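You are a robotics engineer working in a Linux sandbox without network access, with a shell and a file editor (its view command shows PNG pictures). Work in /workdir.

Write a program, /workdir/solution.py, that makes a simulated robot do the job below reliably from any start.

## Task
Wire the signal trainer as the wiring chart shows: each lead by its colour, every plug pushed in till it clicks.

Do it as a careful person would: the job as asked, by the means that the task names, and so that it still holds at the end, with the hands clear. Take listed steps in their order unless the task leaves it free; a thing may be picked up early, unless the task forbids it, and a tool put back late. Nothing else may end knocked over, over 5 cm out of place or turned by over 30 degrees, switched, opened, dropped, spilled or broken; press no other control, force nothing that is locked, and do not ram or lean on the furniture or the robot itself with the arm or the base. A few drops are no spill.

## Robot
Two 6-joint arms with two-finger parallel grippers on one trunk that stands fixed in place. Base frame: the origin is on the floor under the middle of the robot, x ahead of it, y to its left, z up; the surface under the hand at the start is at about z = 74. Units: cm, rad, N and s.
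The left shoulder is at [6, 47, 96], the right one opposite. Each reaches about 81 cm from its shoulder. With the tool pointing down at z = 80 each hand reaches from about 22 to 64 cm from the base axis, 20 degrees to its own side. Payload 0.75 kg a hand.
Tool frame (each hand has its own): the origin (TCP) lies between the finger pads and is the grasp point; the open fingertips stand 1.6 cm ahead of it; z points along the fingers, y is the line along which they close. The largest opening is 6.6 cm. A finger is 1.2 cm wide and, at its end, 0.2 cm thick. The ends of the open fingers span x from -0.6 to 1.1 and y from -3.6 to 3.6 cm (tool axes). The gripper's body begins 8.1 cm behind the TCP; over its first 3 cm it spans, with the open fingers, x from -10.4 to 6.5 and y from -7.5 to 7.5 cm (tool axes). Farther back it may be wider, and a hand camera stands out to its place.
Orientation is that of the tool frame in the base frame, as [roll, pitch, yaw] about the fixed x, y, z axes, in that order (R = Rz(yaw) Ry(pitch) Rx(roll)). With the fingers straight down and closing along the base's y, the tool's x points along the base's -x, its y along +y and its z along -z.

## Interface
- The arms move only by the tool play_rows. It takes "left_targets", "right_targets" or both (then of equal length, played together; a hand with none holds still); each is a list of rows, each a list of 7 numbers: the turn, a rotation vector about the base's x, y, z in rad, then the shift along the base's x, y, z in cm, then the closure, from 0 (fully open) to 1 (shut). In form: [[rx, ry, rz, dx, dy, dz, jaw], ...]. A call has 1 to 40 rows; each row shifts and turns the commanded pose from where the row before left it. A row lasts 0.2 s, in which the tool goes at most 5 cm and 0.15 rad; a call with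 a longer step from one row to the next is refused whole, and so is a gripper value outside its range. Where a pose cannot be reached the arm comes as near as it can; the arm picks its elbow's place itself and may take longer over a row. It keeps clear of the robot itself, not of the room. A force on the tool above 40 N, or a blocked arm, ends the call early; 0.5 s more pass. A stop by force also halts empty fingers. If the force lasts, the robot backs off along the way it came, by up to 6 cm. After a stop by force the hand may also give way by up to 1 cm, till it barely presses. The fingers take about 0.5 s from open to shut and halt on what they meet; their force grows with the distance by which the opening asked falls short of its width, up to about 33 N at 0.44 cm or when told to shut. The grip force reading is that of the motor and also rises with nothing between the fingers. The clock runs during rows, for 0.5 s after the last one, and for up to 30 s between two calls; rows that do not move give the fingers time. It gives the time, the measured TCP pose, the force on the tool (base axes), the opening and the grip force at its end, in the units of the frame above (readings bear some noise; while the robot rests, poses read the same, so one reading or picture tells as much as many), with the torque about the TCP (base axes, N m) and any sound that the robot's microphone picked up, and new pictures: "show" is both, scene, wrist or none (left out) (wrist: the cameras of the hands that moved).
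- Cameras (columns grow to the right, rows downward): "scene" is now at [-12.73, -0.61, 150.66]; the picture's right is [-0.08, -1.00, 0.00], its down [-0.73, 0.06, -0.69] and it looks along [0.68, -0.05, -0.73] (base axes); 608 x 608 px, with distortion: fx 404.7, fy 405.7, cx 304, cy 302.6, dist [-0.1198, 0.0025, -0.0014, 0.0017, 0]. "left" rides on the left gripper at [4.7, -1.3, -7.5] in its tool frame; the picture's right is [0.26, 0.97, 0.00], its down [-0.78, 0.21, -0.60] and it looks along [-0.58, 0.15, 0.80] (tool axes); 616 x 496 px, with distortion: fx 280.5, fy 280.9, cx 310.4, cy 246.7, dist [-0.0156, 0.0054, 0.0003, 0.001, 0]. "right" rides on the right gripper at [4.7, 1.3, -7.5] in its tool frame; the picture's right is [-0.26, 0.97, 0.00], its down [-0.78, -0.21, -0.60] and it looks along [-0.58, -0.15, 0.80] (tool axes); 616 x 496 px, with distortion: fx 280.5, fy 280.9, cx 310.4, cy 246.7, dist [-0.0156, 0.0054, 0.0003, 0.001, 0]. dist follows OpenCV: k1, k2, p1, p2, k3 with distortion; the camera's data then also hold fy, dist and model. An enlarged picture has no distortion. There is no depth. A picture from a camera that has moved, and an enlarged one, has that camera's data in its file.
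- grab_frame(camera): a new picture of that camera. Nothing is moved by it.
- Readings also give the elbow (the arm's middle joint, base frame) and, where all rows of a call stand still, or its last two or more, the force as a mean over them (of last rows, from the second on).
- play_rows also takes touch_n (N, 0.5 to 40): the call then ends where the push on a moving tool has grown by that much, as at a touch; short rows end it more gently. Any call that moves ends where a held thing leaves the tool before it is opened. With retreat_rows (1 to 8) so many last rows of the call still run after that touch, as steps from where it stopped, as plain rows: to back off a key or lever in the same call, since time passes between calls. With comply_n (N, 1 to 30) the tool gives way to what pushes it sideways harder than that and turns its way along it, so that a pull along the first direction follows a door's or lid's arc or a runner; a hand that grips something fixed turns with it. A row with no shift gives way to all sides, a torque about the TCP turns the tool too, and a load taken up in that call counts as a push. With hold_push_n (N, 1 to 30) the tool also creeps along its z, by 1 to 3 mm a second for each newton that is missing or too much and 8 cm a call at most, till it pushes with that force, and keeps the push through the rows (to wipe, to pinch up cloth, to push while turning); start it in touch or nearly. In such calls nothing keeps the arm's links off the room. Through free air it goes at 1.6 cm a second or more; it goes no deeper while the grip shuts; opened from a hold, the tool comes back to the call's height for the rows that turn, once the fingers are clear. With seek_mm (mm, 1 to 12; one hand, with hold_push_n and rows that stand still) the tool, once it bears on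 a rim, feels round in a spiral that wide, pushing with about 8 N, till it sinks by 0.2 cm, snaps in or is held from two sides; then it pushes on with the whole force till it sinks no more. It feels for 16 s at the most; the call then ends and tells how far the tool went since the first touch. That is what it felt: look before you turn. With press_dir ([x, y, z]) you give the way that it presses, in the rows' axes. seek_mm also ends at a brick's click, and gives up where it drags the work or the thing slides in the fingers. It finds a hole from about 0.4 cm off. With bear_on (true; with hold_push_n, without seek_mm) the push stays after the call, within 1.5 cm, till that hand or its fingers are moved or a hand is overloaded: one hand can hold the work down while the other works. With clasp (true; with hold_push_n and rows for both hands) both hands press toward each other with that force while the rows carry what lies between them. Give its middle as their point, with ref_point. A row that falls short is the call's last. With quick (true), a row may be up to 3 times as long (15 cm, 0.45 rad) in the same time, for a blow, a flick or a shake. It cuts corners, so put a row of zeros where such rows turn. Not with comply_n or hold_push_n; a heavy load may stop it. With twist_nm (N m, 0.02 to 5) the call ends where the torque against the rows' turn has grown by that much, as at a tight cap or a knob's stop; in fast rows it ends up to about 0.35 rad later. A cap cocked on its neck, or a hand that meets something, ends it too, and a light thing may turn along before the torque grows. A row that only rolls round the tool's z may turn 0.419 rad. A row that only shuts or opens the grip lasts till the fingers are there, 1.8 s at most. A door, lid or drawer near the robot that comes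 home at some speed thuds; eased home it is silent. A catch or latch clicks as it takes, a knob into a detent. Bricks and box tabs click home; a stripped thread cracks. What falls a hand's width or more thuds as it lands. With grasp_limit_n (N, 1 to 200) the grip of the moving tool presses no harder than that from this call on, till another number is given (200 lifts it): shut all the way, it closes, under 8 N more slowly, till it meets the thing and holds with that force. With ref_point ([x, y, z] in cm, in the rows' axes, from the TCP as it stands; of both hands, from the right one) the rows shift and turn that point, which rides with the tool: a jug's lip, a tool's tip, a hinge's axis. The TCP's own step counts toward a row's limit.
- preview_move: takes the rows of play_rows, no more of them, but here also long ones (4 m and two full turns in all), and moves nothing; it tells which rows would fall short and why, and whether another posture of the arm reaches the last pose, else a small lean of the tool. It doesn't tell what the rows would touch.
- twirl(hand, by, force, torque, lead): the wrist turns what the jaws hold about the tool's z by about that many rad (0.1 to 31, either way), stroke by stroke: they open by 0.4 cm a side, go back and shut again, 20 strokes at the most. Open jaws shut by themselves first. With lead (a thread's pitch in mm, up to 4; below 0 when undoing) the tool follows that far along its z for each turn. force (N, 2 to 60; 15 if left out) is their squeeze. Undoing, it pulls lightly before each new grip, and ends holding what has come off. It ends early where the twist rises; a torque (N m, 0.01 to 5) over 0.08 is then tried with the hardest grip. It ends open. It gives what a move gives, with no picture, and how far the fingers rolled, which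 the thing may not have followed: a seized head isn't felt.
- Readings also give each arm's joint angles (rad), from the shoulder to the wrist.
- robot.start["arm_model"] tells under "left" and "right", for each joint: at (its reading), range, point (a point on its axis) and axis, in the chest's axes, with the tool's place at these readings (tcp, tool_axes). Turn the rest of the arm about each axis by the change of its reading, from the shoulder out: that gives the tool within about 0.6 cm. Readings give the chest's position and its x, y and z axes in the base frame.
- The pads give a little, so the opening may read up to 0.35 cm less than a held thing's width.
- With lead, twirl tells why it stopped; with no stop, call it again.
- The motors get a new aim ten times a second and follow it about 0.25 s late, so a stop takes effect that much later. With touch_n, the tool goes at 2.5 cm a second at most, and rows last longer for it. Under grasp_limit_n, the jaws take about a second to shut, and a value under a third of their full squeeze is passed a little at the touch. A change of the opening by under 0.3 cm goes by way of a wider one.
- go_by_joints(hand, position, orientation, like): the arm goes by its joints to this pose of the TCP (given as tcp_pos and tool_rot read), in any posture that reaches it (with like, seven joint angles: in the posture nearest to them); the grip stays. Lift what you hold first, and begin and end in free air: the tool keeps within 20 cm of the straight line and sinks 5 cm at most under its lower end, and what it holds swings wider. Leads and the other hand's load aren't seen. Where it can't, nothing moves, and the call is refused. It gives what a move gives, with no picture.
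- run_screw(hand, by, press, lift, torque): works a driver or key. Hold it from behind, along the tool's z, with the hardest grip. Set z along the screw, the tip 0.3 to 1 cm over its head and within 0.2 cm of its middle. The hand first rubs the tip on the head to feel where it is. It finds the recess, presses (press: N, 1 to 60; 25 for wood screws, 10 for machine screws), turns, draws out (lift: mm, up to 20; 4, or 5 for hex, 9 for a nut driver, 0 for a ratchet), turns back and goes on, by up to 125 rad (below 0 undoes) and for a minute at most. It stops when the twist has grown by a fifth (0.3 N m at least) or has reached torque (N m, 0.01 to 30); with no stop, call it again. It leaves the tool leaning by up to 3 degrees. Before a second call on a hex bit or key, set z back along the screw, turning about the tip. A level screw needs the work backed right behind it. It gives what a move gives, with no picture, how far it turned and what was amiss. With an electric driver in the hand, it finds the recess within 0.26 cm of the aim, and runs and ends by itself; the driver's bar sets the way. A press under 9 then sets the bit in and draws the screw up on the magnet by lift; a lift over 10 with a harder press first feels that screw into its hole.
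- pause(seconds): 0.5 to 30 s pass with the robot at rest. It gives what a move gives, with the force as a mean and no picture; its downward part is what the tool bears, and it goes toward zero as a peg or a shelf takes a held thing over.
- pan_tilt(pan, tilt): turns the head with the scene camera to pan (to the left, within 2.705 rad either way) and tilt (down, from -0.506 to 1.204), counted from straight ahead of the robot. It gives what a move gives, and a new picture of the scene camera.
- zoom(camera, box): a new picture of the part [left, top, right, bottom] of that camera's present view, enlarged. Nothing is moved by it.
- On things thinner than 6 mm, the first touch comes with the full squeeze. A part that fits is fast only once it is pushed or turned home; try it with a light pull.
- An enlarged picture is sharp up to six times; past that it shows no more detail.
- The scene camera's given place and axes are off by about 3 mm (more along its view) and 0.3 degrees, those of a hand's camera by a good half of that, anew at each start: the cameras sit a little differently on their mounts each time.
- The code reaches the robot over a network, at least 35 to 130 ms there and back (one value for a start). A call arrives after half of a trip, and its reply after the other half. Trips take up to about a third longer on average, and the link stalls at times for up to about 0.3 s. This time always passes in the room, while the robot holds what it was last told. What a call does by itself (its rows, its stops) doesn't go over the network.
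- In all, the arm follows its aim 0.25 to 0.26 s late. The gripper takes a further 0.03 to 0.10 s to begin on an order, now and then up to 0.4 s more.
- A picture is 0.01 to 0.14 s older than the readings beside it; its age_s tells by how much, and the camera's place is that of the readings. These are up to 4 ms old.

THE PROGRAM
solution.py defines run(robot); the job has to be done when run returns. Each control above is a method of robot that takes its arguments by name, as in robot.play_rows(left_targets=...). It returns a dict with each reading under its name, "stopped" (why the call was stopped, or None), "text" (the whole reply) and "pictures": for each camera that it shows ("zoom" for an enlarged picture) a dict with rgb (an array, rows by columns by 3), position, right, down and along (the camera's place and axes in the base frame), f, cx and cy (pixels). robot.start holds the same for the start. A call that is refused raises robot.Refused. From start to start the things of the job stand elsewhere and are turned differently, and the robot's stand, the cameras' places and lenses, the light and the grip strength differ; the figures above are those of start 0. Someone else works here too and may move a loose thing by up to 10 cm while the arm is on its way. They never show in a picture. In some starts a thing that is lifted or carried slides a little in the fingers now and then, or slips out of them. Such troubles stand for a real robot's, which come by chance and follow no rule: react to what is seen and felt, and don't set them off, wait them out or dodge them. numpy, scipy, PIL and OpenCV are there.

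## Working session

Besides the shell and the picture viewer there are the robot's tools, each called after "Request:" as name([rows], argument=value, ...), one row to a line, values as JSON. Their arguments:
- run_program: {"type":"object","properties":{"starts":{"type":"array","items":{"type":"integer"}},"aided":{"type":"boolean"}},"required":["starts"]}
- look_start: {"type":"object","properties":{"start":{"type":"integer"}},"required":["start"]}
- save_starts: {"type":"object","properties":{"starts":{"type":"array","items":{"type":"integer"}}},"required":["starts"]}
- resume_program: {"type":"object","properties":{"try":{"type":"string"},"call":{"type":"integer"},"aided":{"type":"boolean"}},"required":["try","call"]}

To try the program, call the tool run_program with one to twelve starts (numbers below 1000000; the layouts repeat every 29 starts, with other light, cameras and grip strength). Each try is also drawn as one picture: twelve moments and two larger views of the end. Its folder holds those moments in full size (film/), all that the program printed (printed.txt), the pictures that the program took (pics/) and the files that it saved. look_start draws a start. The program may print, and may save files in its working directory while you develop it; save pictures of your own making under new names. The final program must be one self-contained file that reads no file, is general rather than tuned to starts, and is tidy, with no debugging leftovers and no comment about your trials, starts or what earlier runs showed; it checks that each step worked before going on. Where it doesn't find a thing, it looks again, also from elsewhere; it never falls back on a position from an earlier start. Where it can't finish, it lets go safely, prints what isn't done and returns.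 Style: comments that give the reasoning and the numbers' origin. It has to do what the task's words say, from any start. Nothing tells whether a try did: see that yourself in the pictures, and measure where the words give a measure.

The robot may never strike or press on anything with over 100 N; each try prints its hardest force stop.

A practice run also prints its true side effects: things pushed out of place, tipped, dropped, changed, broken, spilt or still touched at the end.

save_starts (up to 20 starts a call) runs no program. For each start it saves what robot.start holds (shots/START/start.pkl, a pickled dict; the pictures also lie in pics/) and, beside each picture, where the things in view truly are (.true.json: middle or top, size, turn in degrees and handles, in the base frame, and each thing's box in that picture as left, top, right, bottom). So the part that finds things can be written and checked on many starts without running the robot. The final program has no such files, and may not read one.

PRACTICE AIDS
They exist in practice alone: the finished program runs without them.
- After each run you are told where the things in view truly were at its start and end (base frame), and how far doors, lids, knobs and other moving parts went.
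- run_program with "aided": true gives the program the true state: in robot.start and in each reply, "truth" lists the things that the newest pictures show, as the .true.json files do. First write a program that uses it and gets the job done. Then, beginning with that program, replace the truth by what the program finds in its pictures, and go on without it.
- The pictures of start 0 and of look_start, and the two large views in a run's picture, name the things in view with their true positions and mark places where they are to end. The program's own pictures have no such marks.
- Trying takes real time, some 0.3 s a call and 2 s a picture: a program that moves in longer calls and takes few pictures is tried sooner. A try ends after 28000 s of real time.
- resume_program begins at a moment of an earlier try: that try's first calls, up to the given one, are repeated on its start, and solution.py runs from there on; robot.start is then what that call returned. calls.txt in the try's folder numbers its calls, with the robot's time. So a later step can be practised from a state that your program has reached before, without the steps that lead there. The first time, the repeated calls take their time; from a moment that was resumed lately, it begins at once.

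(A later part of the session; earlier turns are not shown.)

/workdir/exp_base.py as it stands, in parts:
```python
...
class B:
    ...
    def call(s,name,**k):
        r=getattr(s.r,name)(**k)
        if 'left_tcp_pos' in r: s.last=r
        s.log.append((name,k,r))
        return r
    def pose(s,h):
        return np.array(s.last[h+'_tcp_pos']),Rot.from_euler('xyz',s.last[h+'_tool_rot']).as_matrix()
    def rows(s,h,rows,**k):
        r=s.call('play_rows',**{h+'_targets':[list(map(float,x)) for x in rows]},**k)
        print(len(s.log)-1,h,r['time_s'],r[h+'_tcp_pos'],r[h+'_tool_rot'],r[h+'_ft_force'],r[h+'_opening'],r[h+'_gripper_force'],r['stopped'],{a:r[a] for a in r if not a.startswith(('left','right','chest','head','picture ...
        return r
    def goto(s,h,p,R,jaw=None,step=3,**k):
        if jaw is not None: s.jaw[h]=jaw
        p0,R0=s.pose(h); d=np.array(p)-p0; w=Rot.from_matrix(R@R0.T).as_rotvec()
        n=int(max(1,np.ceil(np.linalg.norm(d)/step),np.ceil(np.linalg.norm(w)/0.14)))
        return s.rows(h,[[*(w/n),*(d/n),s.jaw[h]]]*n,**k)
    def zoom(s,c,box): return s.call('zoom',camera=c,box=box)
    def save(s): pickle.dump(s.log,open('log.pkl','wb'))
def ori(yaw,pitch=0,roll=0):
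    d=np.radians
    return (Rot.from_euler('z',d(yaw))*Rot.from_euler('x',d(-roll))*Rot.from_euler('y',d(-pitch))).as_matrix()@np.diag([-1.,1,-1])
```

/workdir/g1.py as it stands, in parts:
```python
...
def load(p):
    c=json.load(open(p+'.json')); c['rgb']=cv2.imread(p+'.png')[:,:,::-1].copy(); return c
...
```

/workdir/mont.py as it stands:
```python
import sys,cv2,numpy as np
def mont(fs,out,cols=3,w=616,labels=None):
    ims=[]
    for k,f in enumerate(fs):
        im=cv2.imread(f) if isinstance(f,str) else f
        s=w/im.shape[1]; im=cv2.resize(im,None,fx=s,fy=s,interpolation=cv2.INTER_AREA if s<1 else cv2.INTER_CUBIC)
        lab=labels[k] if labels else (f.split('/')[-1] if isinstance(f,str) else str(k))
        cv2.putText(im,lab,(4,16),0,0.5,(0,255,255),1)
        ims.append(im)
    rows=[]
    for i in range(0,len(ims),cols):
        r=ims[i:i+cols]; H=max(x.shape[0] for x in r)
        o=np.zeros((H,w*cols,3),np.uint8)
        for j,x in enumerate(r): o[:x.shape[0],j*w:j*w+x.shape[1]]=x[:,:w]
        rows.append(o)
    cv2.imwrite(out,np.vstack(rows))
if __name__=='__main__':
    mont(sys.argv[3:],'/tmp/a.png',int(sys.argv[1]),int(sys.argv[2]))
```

```bash
cd /workdir && cat solution.py && ls runs runs/005_start0 runs/005_start0/pics runs/006_start0/pics runs/007_start1/pics && cat shots/0/pics/000_scene.true.json | head -c 6000
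```

```text
import numpy as np, pickle, time
from scipy.spatial.transform import Rotation as Rot
np.set_printoptions(precision=3,suppress=True,linewidth=200)
class B:
    def __init__(s,robot):
        s.r=robot; s.last=robot.start; s.jaw={'left':0,'right':0}; s.log=[('start',{},robot.start)]
    def call(s,name,**k):
        r=getattr(s.r,name)(**k)
        if 'left_tcp_pos' in r: s.last=r
        s.log.append((name,k,r))
        return r
    def pose(s,h):
        return np.array(s.last[h+'_tcp_pos']),Rot.from_euler('xyz',s.last[h+'_tool_rot']).as_matrix()
    def rows(s,h,rows,**k):
        r=s.call('play_rows',**{h+'_targets':[list(map(float,x)) for x in rows]},**k)
        print(len(s.log)-1,h,r['time_s'],r[h+'_tcp_pos'],r[h+'_tool_rot'],r[h+'_ft_force'],r[h+'_opening'],r[h+'_gripper_force'],r['stopped'],{a:r[a] for a in r if not a.startswith(('left','right','chest','head','pictures','truth','text','time','stopped'))})
        return r
    def goto(s,h,p,R,jaw=None,step=3,**k):
        if jaw is not None: s.jaw[h]=jaw
        p0,R0=s.pose(h); d=np.array(p)-p0; w=Rot.from_matrix(R@R0.T).as_rotvec()
        n=int(max(1,np.ceil(np.linalg.norm(d)/step),np.ceil(np.linalg.norm(w)/0.14)))
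        return s.rows(h,[[*(w/n),*(d/n),s.jaw[h]]]*n,**k)
    def zoom(s,c,box): return s.call('zoom',camera=c,box=box)
    def save(s): pickle.dump(s.log,open('log.pkl','wb'))
def ori(yaw,pitch=0,roll=0):
    d=np.radians
    return (Rot.from_euler('z',d(yaw))*Rot.from_euler('x',d(-roll))*Rot.from_euler('y',d(-pitch))).as_matrix()@np.diag([-1.,1,-1])
J=[0,1,3,4,5,6]
class Kin:
    def __init__(s,start,h):
        m=start['arm_model'][h]
        s.q0=np.array(m['at'])[J]; s.pt=np.array(m['point'])[J]+start['chest position']; s.ax=np.array(m['axis'])[J]
        s.ax/=np.linalg.norm(s.ax,axis=1)[:,None]
        s.p0=np.array(m['tcp'])+start['chest position']; s.R0=np.array(m['tool_axes']).T
        s.rng=np.array(m['range'])[J]
    def fk(s,q,jac=False):
        R=np.eye(3); t=np.zeros(3); A=[];P=[]
        for i in range(6):
            A.append(R@s.ax[i]); P.append(R@s.pt[i]+t)
            Ri=Rot.from_rotvec(s.ax[i]*(q[i]-s.q0[i])).as_matrix()
            t=t+R@(s.pt[i]-Ri@s.pt[i]); R=R@Ri
        p=R@s.p0+t; Rt=R@s.R0
        if not jac: return p,Rt
        A=np.array(A);P=np.array(P)
        return p,Rt,np.vstack([np.cross(A,p-P).T,A.T])
    def ik(s,p,R,q):
        q=np.array(q,float)
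        for i in range(50):
            p1,R1,Jm=s.fk(q,True)
            e=np.r_[p-p1,20*Rot.from_matrix(R@R1.T).as_rotvec()]
            Jm[3:]*=20
            d=np.linalg.solve(Jm.T@Jm+0.01*np.eye(6),Jm.T@e)
            q+=d*min(1,0.3/max(abs(d).max(),1e-9))
            if abs(d).max()<1e-6: break
        return q
def run(robot):
    b=B(robot)
    try: go(b)
    finally: b.save()
def both(b,tg,jaw,**k):
    D={}
    for h,(p,R) in tg.items():
        p0,R0=b.pose(h); D[h]=(np.array(p)-p0,Rot.from_matrix(R@R0.T).as_rotvec())
    n=int(max(max(np.ceil(np.linalg.norm(d)/3),np.ceil(np.linalg.norm(w)/0.14)) for d,w in D.values()))
    return b.call('play_rows',**{h+'_targets':[[*map(float,w/n),*map(float,d/n),jaw]]*n for h,(d,w) in D.items()},**k)
def go(b):
    st=b.last; K={h:Kin(st,h) for h in ('left','right')}
    both(b,{'left':([47,22,82],ori(0,15,0)),'right':([48,-6,82],ori(0,22,-25))},0.0)
    rng=np.random.default_rng(1); P={h:np.zeros(6) for h in K}
    for i in range(120):
        rows={}
        for h in P:
            q=np.array(b.last[h+'_joint angles'])[J]; Jm=K[h].fk(q,True)[2]
            d=rng.normal(size=6)*np.array([4,12,10,10,6,10])*1e-3*rng.choice([0.4,1,1.5])-0.15*P[h]; P[h]+=d
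            if i%10==9: P[h]-=d; d=d*0
            x=Jm@d
            rows[h+'_targets']=[[*map(float,x[3:]),*map(float,x[:3]),0.0]]
        b.call('play_rows',**rows)
runs:
003_start0
004_start0
005_start0
006_start0
007_start1
007_start13
007_start16
007_start4
008_start2
008_start3

runs/005_start0:
calls.txt
film
film.png
log.pkl
pics
printed.txt
solution.py

runs/005_start0/pics:
000_left.json
000_left.png
000_right.json
000_right.png
000_scene.json
000_scene.png
004_left.json
004_left.png
004_scene.json
004_scene.png
005_left.json
005_left.png
006_left.json
006_left.png
007_zoom.json
007_zoom.png
008_left.json
008_left.png
008_scene.json
008_scene.png
009_zoom.json
009_zoom.png
010_left.json
010_left.png
011_zoom.json
011_zoom.png
012_left.json
012_left.png
012_scene.json
012_scene.png
013_zoom.json
013_zoom.png
014_left.json
014_left.png
014_scene.json
014_scene.png
015_left.json
015_left.png
015_scene.json
015_scene.png
016_zoom.json
016_zoom.png
017_left.json
017_left.png
017_scene.json
017_scene.png
018_zoom.json
018_zoom.png
019_zoom.json
019_zoom.png

runs/006_start0/pics:
021_left.json
021_left.png
021_scene.json
021_scene.png
022_left.json
022_left.png
023_left.json
023_left.png
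024_zoom.json
024_zoom.png
025_left.json
025_left.png
026_zoom.json
026_zoom.png
027_left.json
027_left.png
028_zoom.json
028_zoom.png
029_left.json
029_left.png
031_zoom.json
031_zoom.png
032_left.json
032_left.png
034_zoom.json
034_zoom.png
035_left.json
035_left.png
036_left.json
036_left.png
037_left.json
037_left.png
037_scene.json
037_scene.png
038_zoom.json
038_zoom.png

runs/007_start1/pics:
000_left.json
000_left.png
000_right.json
000_right.png
000_scene.json
000_scene.png
001_left.json
001_left.png
001_right.json
001_right.png
002_scene.json
002_scene.png
003_zoom.json
003_zoom.png
004_zoom.json
004_zoom.png
005_zoom.json
005_zoom.png
006_zoom.json
006_zoom.png
007_zoom.json
007_zoom.png
008_zoom.json
008_zoom.png
009_left.json
009_left.png
009_right.json
009_right.png
010_left.json
010_left.png
010_right.json
010_right.png
011_left.json
011_left.png
011_right.json
011_right.png
012_left.json
012_left.png
012_right.json
012_right.png
014_left.json
014_left.png
014_right.json
014_right.png
014_scene.json
014_scene.png
016_left.json
016_left.png
018_left.json
018_left.png
020_left.json
020_left.png
022_left.json
022_left.png
024_left.json
024_left.png
027_left.json
027_left.png
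029_left.json
029_left.png
031_left.json
031_left.png
033_left.json
033_left.png
035_left.json
035_left.png
037_left.json
037_left.png
040_left.json
040_left.png
042_left.json
042_left.png
044_left.json
044_left.png
046_left.json
046_left.png
048_left.json
048_left.png
{"time_s": 0.0, "things": [{"name": "yellow lead", "centre": [25.0, 0.9, 74.3], "corners": [[22.8, 20.1, 74.6], [26.8, -18.3, 74.6], [26.8, -18.3, 74.6], [22.8, 20.1, 74.6]], "top_z": 74.6, "box": [187, 409, 374, 443]}, {"name": "yellow plug", "centre": [22.6, 22.8, 74.6], "size": [1.3, 1.3, 5.8], "yaw": -44.0, "tilt": 90, "foot_top_z": [74.0, 75.3], "box": [160, 437, 189, 449]}, {"name": "yellow plug", "centre": [27.0, -21.0, 74.6], "size": [1.3, 1.3, 5.8], "yaw": -46.0, "tilt": 90, "foot_top_z": [74.0, 75.3], "box": [374, 404, 400, 414]}, {"name": "black lead", "centre": [41.3, 6.7, 74.3], "corners": [[40.2, 25.9, 74.6], [39.9, -12.6, 74.6], [39.9, -12.6, 74.6], [40.2, 25.9, 74.6]], "top_z": 74.6, "box": [171, 358, 338, 373]}, {"name": "black plug", "centre": [39.9, 28.5, 74.6], "size": [1.3, 1.3, 5.8], "yaw": -33.0, "tilt": 90, "foot_top_z": [74.0, 75.3], "box": [146, 367, 172, 377]}, {"name": "black plug", "centre": [39.4, -15.3, 74.6], "size": [1.3, 1.3, 5.8], "yaw": -46.0, "tilt": 90, "foot_top_z": [74.0, 75.3], "box": [338, 358, 364, 367]}, {"name": "red lead", "centre": [35.7, -9.4, 74.3], "corners": [[35.6, -28.7, 74.6], [35.6, -28.7, 74.6], [35.5, 9.9, 74.6], [35.5, 9.9, 74.6]], "top_z": 74.6, "box": [241, 371, 413, 386]}, {"name": "red plug", "centre": [35.5, 12.6, 74.6], "size": [1.3, 1.3, 5.8], "yaw": -93.0, "tilt": 90, "foot_top_z": [74.0, 75.3], "box": [215, 381, 241, 390]}, {"name": "red plug", "centre": [35.6, -31.4, 74.6], "size": [1.3, 1.3, 5.8], "yaw": -51.0, "tilt": 90, "foot_top_z": [74.0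, 75.3], "box": [413, 367, 437, 375]}, {"name": "green lead", "centre": [46.6, -12.0, 74.3], "corners": [[44.7, -31.1, 74.6], [44.7, -31.1, 74.6], [45.5, 6.9, 74.6], [45.5, 6.9, 74.6]], "top_z": 74.6, "box": [254, 333, 412, 348]}, {"name": "green plug", "centre": [45.0, 9.6, 74.6], "size": [1.3, 1.3, 5.8], "yaw": -81.0, "tilt": 90, "foot_top_z": [74.0, 75.3], "box": [230, 345, 254, 354]}, {"name": "green plug", "centre": [44.3, -33.8, 74.6], "size": [1.3, 1.3, 5.8], "yaw": -79.0, "tilt": 90, "foot_top_z": [74.0, 75.3], "box": [412, 336, 436, 344]}, {"name": "blue lead", "centre": [48.7, -4.8, 74.4], "corners": [[42.8, -22.5, 74.6], [42.8, -22.5, 74.6], [52.7, 13.1, 74.6], [52.7, 13.1, 74.6]], "top_z": 74.6, "box": [230, 321, 379, 351]}, {"name": "blue plug", "centre": [52.3, 15.7, 74.6], "size": [1.3, 1.3, 5.8], "yaw": -155.0, "tilt": 90, "foot_top_z": [74.0, 75.3], "box": [206, 323, 230, 332]}, {"name": "blue plug", "centre": [42.6, -25.2, 74.6], "size": [1.3, 1.3, 5.8], "yaw": -172.0, "tilt": 90, "foot_top_z": [74.0, 75.3], "box": [378, 345, 403, 352]}, {"name": "flat card box lid flap", "centre": [40.5, 37.2, 74.1], "handles": [[40.5, 35.7, 74.1]], "moves": "turns", "axis": [-1.0, 0.0, 0.0], "pivot": [40.5, 39.4, 74.1], "now": 0.0, "shut_open": [90.0, 0.0], "box": [104, 345, 139, 406]}]}
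```

View /workdir/runs/007_start1/pics/002_scene.png

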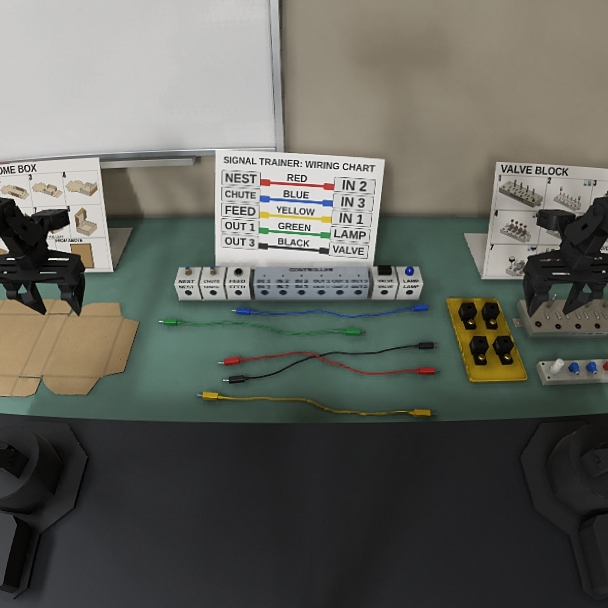

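```bash
cd /workdir && python3 mont.py 3 500 runs/007_start1/pics/00{3,4,5,6,7,8}_zoom.png && cat runs/007_start1/calls.txt | cut -c1-200 | head -20; cat runs/006_start0/calls.txt | cut -c1-260
```

```text
1 2.6 s play_rows
2 3.8 s pan_tilt
3 3.9 s zoom
4 3.9 s zoom
5 4.0 s zoom
6 4.1 s zoom
7 4.2 s zoom
8 4.3 s zoom
9 6.3 s play_rows
10 7.5 s play_rows
11 8.6 s play_rows
12 9.5 s play_rows
13 12.1 s play_rows
14 13.0 s play_rows
15 13.0 s grab_frame
16 13.9 s play_rows
17 14.0 s grab_frame
18 14.8 s play_rows
19 14.8 s grab_frame
20 15.6 s play_rows
1 2.0 s play_rows
2 2.1 s preview_move
3 2.2 s preview_move
4 5.3 s play_rows
5 6.3 s play_rows
6 7.1 s play_rows
7 7.2 s zoom
8 9.7 s play_rows
9 9.8 s zoom
10 10.8 s play_rows
11 10.9 s zoom
12 12.1 s play_rows
13 12.2 s zoom
14 15.2 s play_rows
15 16.3 s play_rows
16 16.5 s zoom
17 17.3 s play_rows
18 18.1 s play_rows
19 19.1 s play_rows
20 19.2 s zoom
21 20.2 s play_rows
22 20.3 s zoom
23 21.3 s play_rows
24 21.4 s zoom
25 22.4 s play_rows
26 22.5 s zoom
27 39.7 s play_rows
28 39.8 s zoom
29 42.5 s play_rows
30 43.6 s play_rows
31 45.4 s play_rows
32 45.5 s zoom
```

View /tmp/a.png

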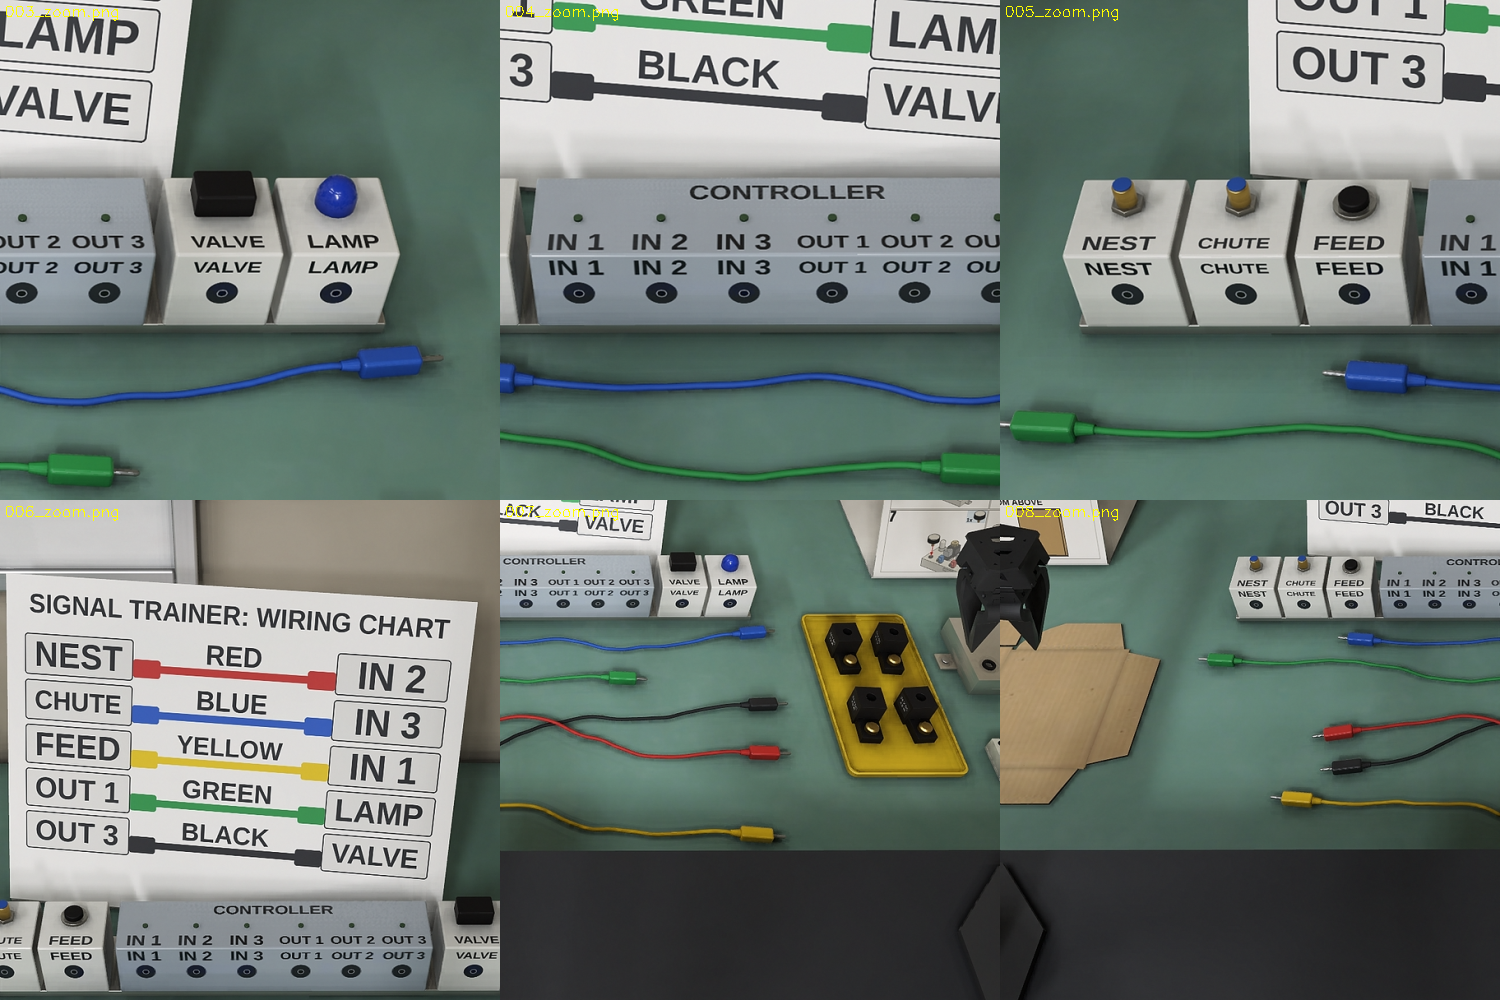

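```bash
cd /workdir && python3 mont.py 3 560 runs/005_start0/pics/006_left.png runs/005_start0/pics/010_left.png runs/005_start0/pics/012_left.png runs/005_start0/pics/013_zoom.png runs/005_start0/pics/014_left.png runs/005_start0/pics/015_left.png runs/005_start0/pics/017_left.png runs/005_start0/pics/018_zoom.png runs/005_start0/pics/019_zoom.png; cat runs/005_start0/solution.py | sed -n '/^def go/,$p'; cat runs/006_start0/solution.py | sed -n '/^def go/,$p'
```

```text
def go(b):
    b.call('play_rows',right_targets=[[0,0,0,0,-3,0,0]]*7)
    print(b.call('preview_move',left_targets=[[0,0,0,0,0,0,0]])['text'])
    print(b.call('preview_move',left_targets=[[0,0,0,40,-30,0,0]])['text'])
    R=ori(90,30); c=np.array([35.5,12.3,74.65]); z=R[:,2]
    b.goto('left',c-9*z,R,jaw=0.5,show='both')
    b.goto('left',c-5*z,R,show='wrist')
    b.goto('left',c-3*z,R,show='wrist')
    b.zoom('left',[208,80,408,280])
    b.rows('left',[[0,0,0,*(z*0.3),0.5]]*12,touch_n=4,show='both')
    b.zoom('left',[208,80,408,280])
    b.rows('left',[[0,0,0,0,0,0,1]],show='wrist')
    b.jaw['left']=1
    b.zoom('left',[208,80,408,280])
    p,_=b.pose('left')
    b.goto('left',p+[0,0,8],R,show='both')
    b.zoom('left',[208,80,408,280])
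    R=ori(0,30); s=np.array([54.4,23.1,77.2]); z=R[:,2]
    b.goto('left',s+[-9,0,5]-z,R,show='both')
    b.goto('left',s+[-7,0,0]-z,R,show='both')
    b.zoom('left',[208,120,408,320])
    b.goto('left',s+[-5,0,0]-z,R,show='both')
    b.zoom('left',[208,120,408,320])
    b.zoom('scene',[150,250,250,350])
def go(b):
    b.jaw['left']=1
    s=np.array([54.4,23.33,77.2])
    r=b.rows('left',[[0,0,0,0,0,0,1]],show='wrist'); c=tr(b,r)
    for d in (1.6,1.2,0.8,0.4):
        e=s-[2.9+d,0,0]-c
        r=b.rows('left',[[0,0,0,*(e/2),1]]*2,show='wrist'); c=tr(b,r)
        b.zoom('left',[258,140,378,260])
    r=b.rows('left',[[0,0,0,0,0,0,1]]*5,hold_push_n=15,seek_mm=5,press_dir=[1,0,0],show='wrist'); print(r['text']); tr(b,r)
    b.zoom('left',[258,140,378,260])
    r=b.rows('left',[[0,0,0,0,0,0,1]]*10,hold_push_n=20,press_dir=[1,0,0],show='wrist'); print(r['text'][:300]); tr(b,r)
    r=b.rows('left',[[0,0,0,0,0,0,0.6]],show='wrist'); tr(b,r)
    r=b.rows('left',[[0,0,0,-0.5,0,1.5,0.6]]*6,show='both'); tr(b,r)
    b.zoom('scene',[150,270,250,370])
```

View /tmp/a.png

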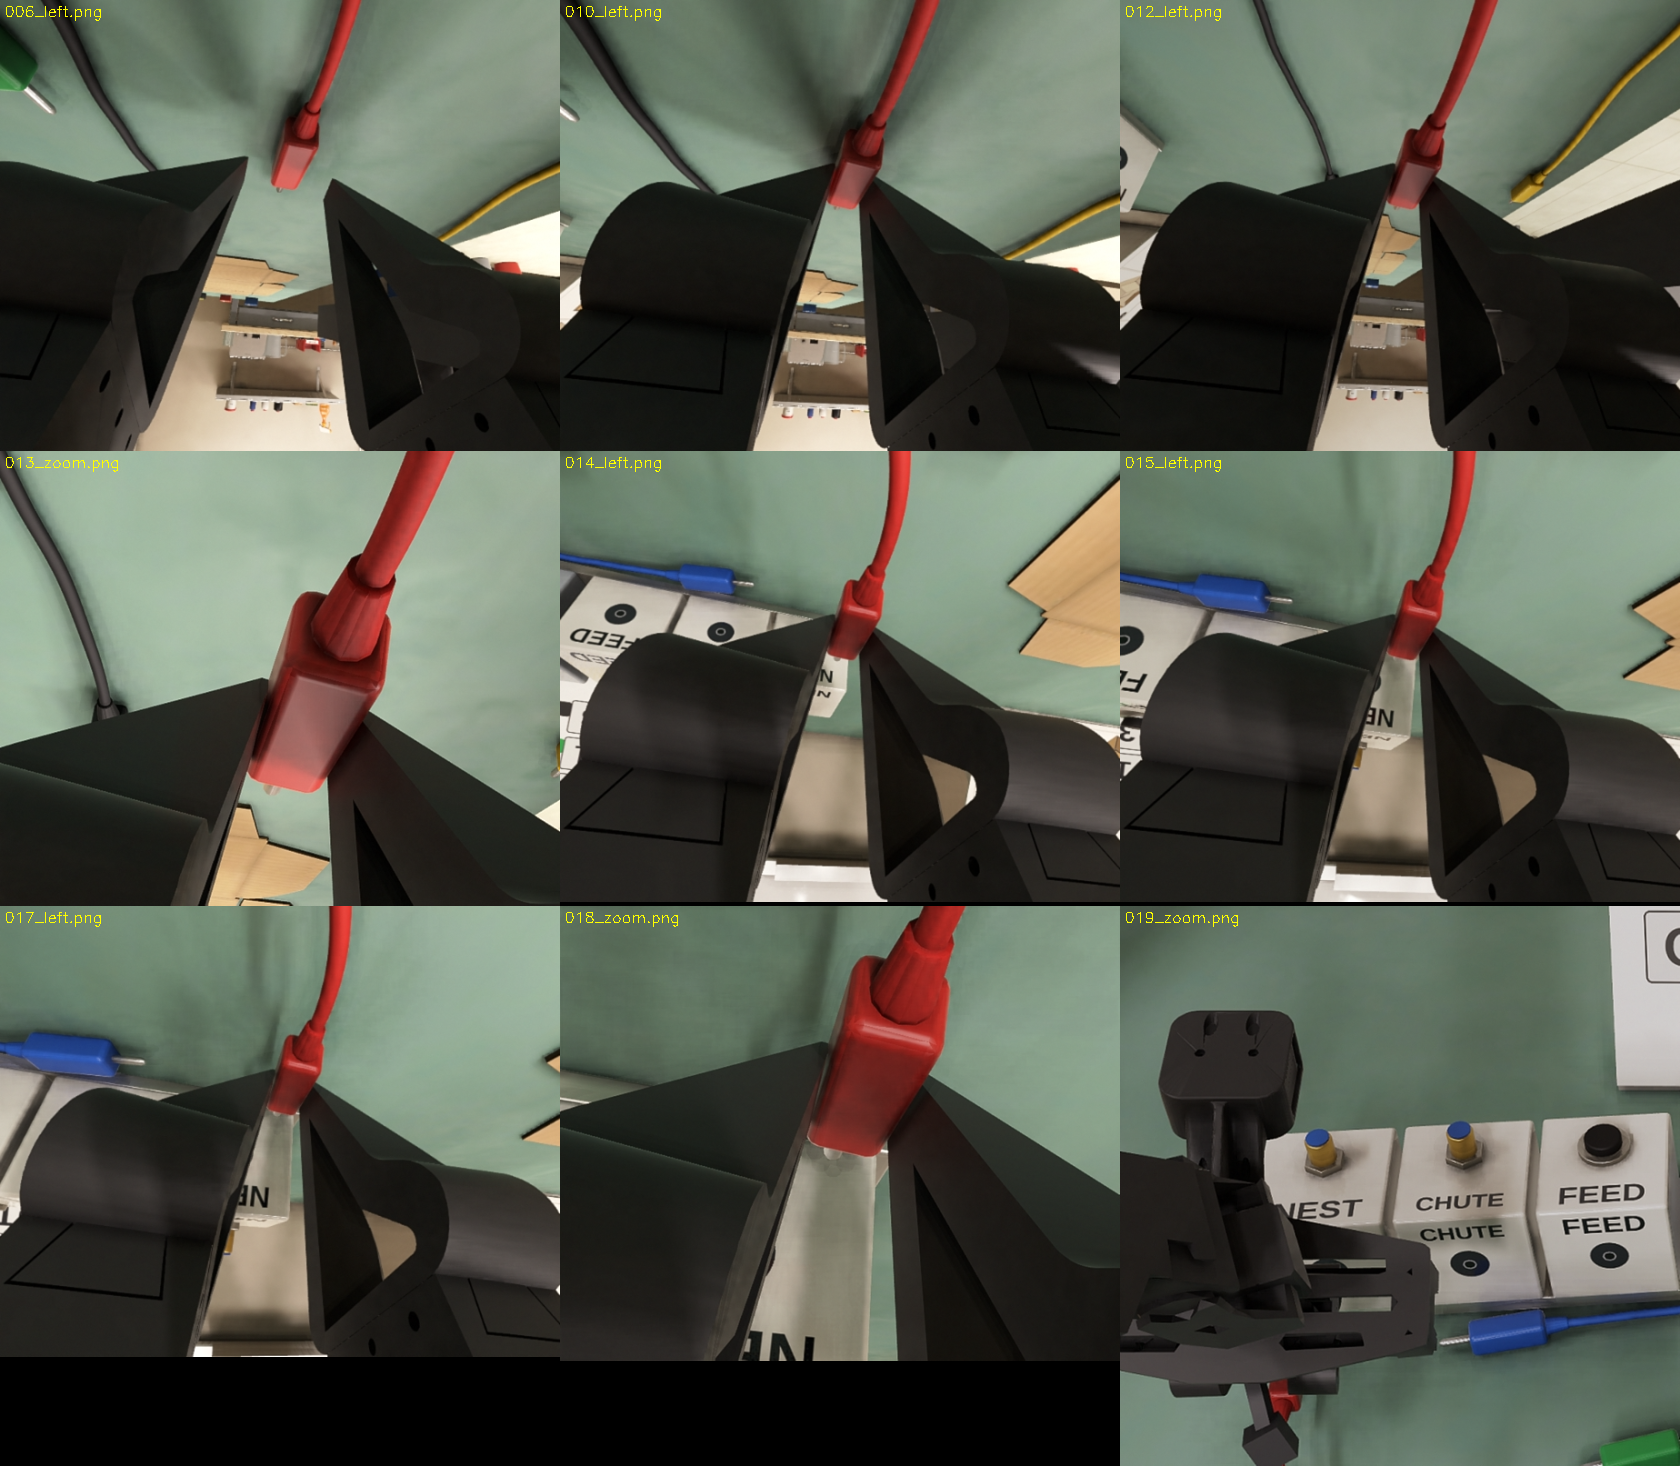

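```bash
cd /workdir && python3 -c "
import pickle,numpy as np
st=pickle.load(open('shots/0/start.pkl','rb'))
print(st['arm_model']['left']['range']); print(st['arm_model']['right']['range'])
"
cat exp_base.py > solution.py && cat >> solution.py <<'EOF'
F=np.diag([-1.,-1,1])
def run(robot):
    b=B(robot)
    try: go(b)
    finally: b.save()
def tr(r):
    for t in r.get('truth',[]):
        if t['name']=='red plug': print('   ',t['centre'],t['tilt'])
def go(b):
    b.call('play_rows',right_targets=[[0,0,0,0,-3,0,0]]*7)
    R=ori(90,28)@F; c=np.array([35.5,12.1,74.65]); z=R[:,2]
    b.goto('left',c+[0,0,10],R,jaw=0.5,show='both')
    b.goto('left',c+[0,0,5],R,show='wrist')
    b.goto('left',c+[0,0,3]-z,R,show='wrist')
    b.zoom('left',[208,80,408,280])
    b.rows('left',[[0,0,0,0,0,-0.3,0.5]]*14,touch_n=4,show='both')
    b.zoom('left',[208,80,408,280])
    b.rows('left',[[0,0,0,0,0,0,1]],show='wrist')
    b.jaw['left']=1
    p,_=b.pose('left')
    b.goto('left',p+[0,0,6],R,show='both')
    b.zoom('left',[208,80,408,280])
    R=ori(0,28)@F; s=np.array([54.4,23.1,77.2]); z=R[:,2]
    tr(b.goto('left',s+[-8,0,4]-z,R,show='both'))
    tr(b.goto('left',s+[-6.5,0,0]-z,R,show='both'))
    tr(b.goto('left',s+[-5,0,0]-z,R,show='both'))
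    b.zoom('left',[208,20,448,260])
EOF
```

```text
[[-3.05433, 3.05433], [-1.81514, 1.22173], [0.0, 0.0], [0.03491, 3.10669], [-3.05433, 3.05433], [-1.8326, 2.19911], [-3.05433, 3.05433]]
[[-3.05433, 3.05433], [-1.81514, 1.22173], [0.0, 0.0], [0.03491, 3.10669], [-3.05433, 3.05433], [-1.8326, 2.19911], [-3.05433, 3.05433]]
```

Request:
run_program(starts=[0], aided=true)

```text
start 0: the program ran to its end; ended at 17 s after 14 calls; force stops 0; side effects: patch red a is still touched; picture: runs/009_start0/film.png
truly, at the start (base frame, cm): yellow lead middle [25.0, 0.9, 74.3]; yellow plug middle [22.6, 22.8, 74.6], turned -44.0 degrees; yellow plug middle [27.0, -21.0, 74.6], turned -46.0 degrees; black lead middle [41.3, 6.7, 74.3]; black plug middle [39.9, 28.5, 74.6], turned -33.0 degrees; black plug middle [39.4, -15.3, 74.6], turned -46.0 degrees; red lead middle [35.7, -9.4, 74.3]; red plug middle [35.5, 12.6, 74.6], turned -93.0 degrees; red plug middle [35.6, -31.4, 74.6], turned -51.0 degrees; green lead middle [46.6, -12.0, 74.3]; green plug middle [45.0, 9.6, 74.6], turned -81.0 degrees; green plug middle [44.3, -33.8, 74.6], turned -79.0 degrees; blue lead middle [48.7, -4.8, 74.4]; blue plug middle [52.3, 15.7, 74.6], turned -155.0 degrees; blue plug middle [42.6, -25.2, 74.6], turned -172.0 degrees; flat card box lid flap middle [40.5, 37.2, 74.1], turned to 0.0 degrees (shut 90.0, open 0.0)
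truly, at the end (base frame, cm): yellow lead middle [25.0, 0.9, 74.3]; yellow plug middle [22.6, 22.8, 74.6], turned -44.0 degrees; yellow plug middle [27.0, -21.0, 74.6], turned -46.0 degrees; black lead middle [41.3, 6.7, 74.3]; black plug middle [39.9, 28.5, 74.6], turned -33.0 degrees; black plug middle [39.4, -15.3, 74.6], turned -46.0 degrees; red lead middle [36.6, 9.9, 74.7]; red plug middle [49.1, 24.4, 76.2], turned 145.0 degrees; red plug middle [33.6, -11.3, 74.6], turned 140.0 degrees; green lead middle [46.6, -12.0, 74.3]; green plug middle [45.0, 9.6, 74.6], turned -81.0 degrees; green plug middle [44.3, -33.8, 74.6], turned -79.0 degrees; blue lead middle [48.7, -4.8, 74.4]; blue plug middle [52.3, 15.7, 74.6], turned -155.0 degrees; blue plug middle [42.6, -25.2, 74.6], turned -172.0 degrees; flat card box lid flap middle [40.5, 37.2, 74.1], turned to 0.0 degrees (shut 90.0, open 0.0)
truly, parts that move: flat card box lid flap turns from 90 (shut) to 0 (open) degrees: 0 at the start, 0 to 0 on the way, 0 at the end; flat card box right lid wing turns from 90 (shut) to 0 (open) degrees: 0 at the start, 0 to 0 on the way, 0 at the end; flat card box left lid wing turns from 90 (shut) to 0 (open) degrees: 0 at the start, 0 to 0 on the way, 0 at the end
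2 left 5.0 [35.14, 12.47, 84.83] [-3.107, -0.49, 1.569] [-6.3, 10.9, 1.2] 3.3 0.1 None {}
3 left 6.0 [35.79, 11.99, 80.09] [3.133, -0.482, 1.567] [0.3, -1.2, 3.4] 3.3 0.0 None {}
4 left 6.8 [35.45, 11.94, 78.27] [-3.138, -0.499, 1.571] [-6.1, 10.3, 3.4] 3.3 0.1 None {}
6 left 9.4 [35.35, 11.96, 75.81] [-3.134, -0.504, 1.573] [-3.6, 5.6, -1.4] 3.3 0.0 stopped in row 10 (left hand): the force on the tool changed by as much as was asked; the commanded pose now lies on the row's line, as far along as the tool got {}
8 left 10.6 [35.28, 11.96, 75.86] [-3.135, -0.506, 1.573] [-4.3, 6.9, 0.0] 1.2 33.3 None {}
9 left 11.6 [35.31, 11.78, 81.41] [-3.138, -0.494, 1.565] [7.7, -11.6, -5.0] 1.2 33.2 None {}
11 left 14.7 [46.02, 22.93, 82.33] [-3.138, -0.435, 0.003] [7.9, -7.1, -5.1] 1.19 32.9 None {}
    [46.0, 24.1, 80.7] 82
    [33.7, -11.7, 74.6] 90
12 left 15.7 [47.28, 22.99, 79.05] [3.126, -0.499, 0.007] [-2.2, 1.1, 2.9] 1.19 32.7 None {}
    [47.6, 24.3, 77.4] 87
    [33.7, -11.7, 74.6] 90
13 left 16.6 [48.83, 23.11, 77.89] [3.138, -0.494, -0.007] [-6.8, 5.4, 2.9] 1.19 33.1 None {}
    [49.1, 24.4, 76.2] 86
    [33.6, -11.3, 74.6] 90
```

```bash
cd /workdir && ls runs/009_start0/pics | grep png | tr '\n' ' '; d=runs/009_start0/pics; python3 mont.py 3 560 $(ls $d/*_left.png $d/*_zoom.png | sort | tail -n +2 | sed -n '1p;3p;4p;7p;9p;10p;11p;12p;13p')
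```

```text
000_left.png 000_right.png 000_scene.png 002_left.png 002_scene.png 003_left.png 004_left.png 005_zoom.png 006_left.png 006_scene.png 007_zoom.png 008_left.png 009_left.png 009_scene.png 010_zoom.png 011_left.png 011_scene.png 012_left.png 012_scene.png 013_left.png 013_scene.png 014_zoom.png 
```

View /tmp/a.png

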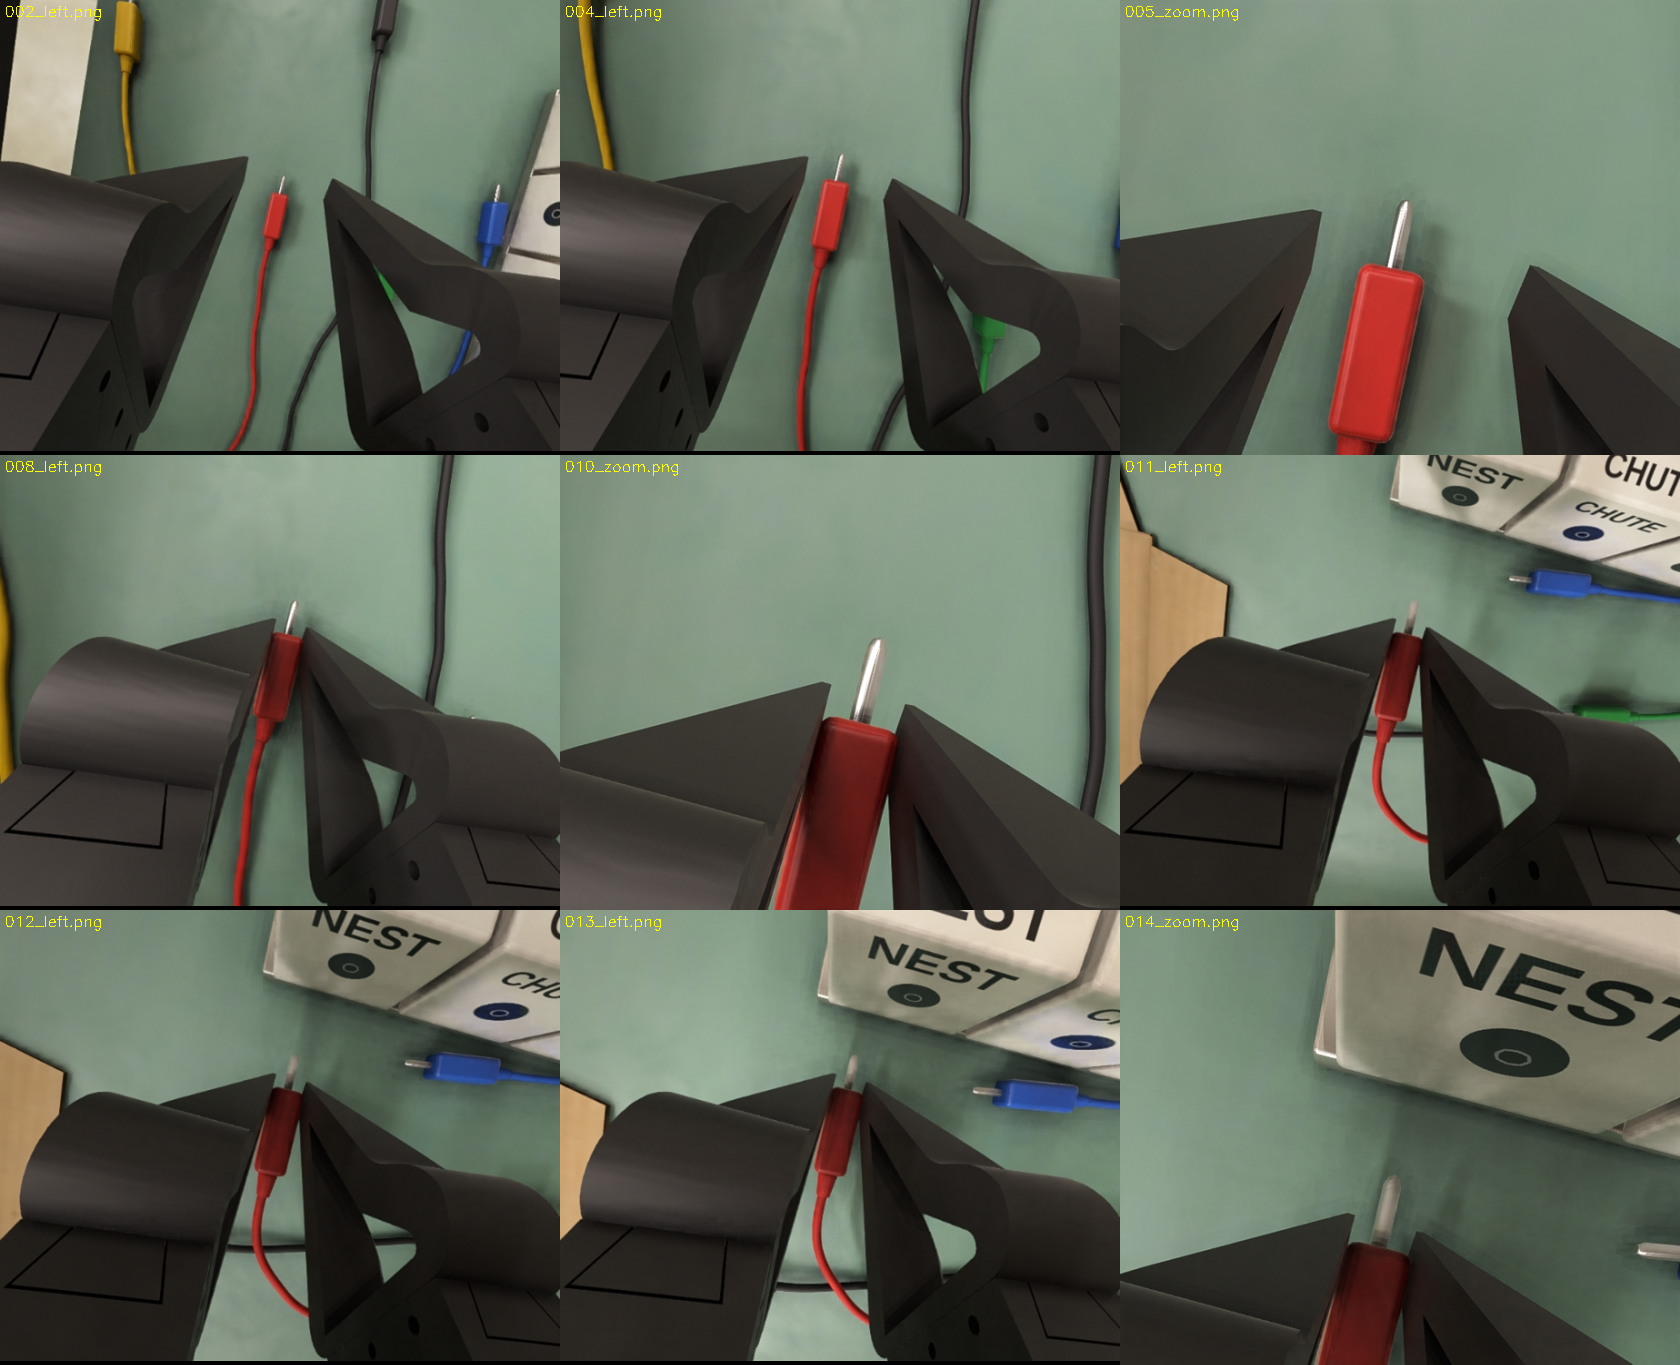

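```bash
cd /workdir && d=runs/009_start0/pics; python3 mont.py 2 900 $d/007_zoom.png $d/014_zoom.png $d/006_scene.png $d/013_scene.png; cat $d/014_zoom.json
```

```text
{"position": [49.43, 24.33, 86.67], "right": [0.2189, -0.9676, 0.1253], "down": [-0.9673, -0.1984, 0.1582], "along": [-0.1282, -0.1559, -0.9795], "f": 579.8, "cx": 271.8, "cy": 472.9, "age_s": 0.051}
```

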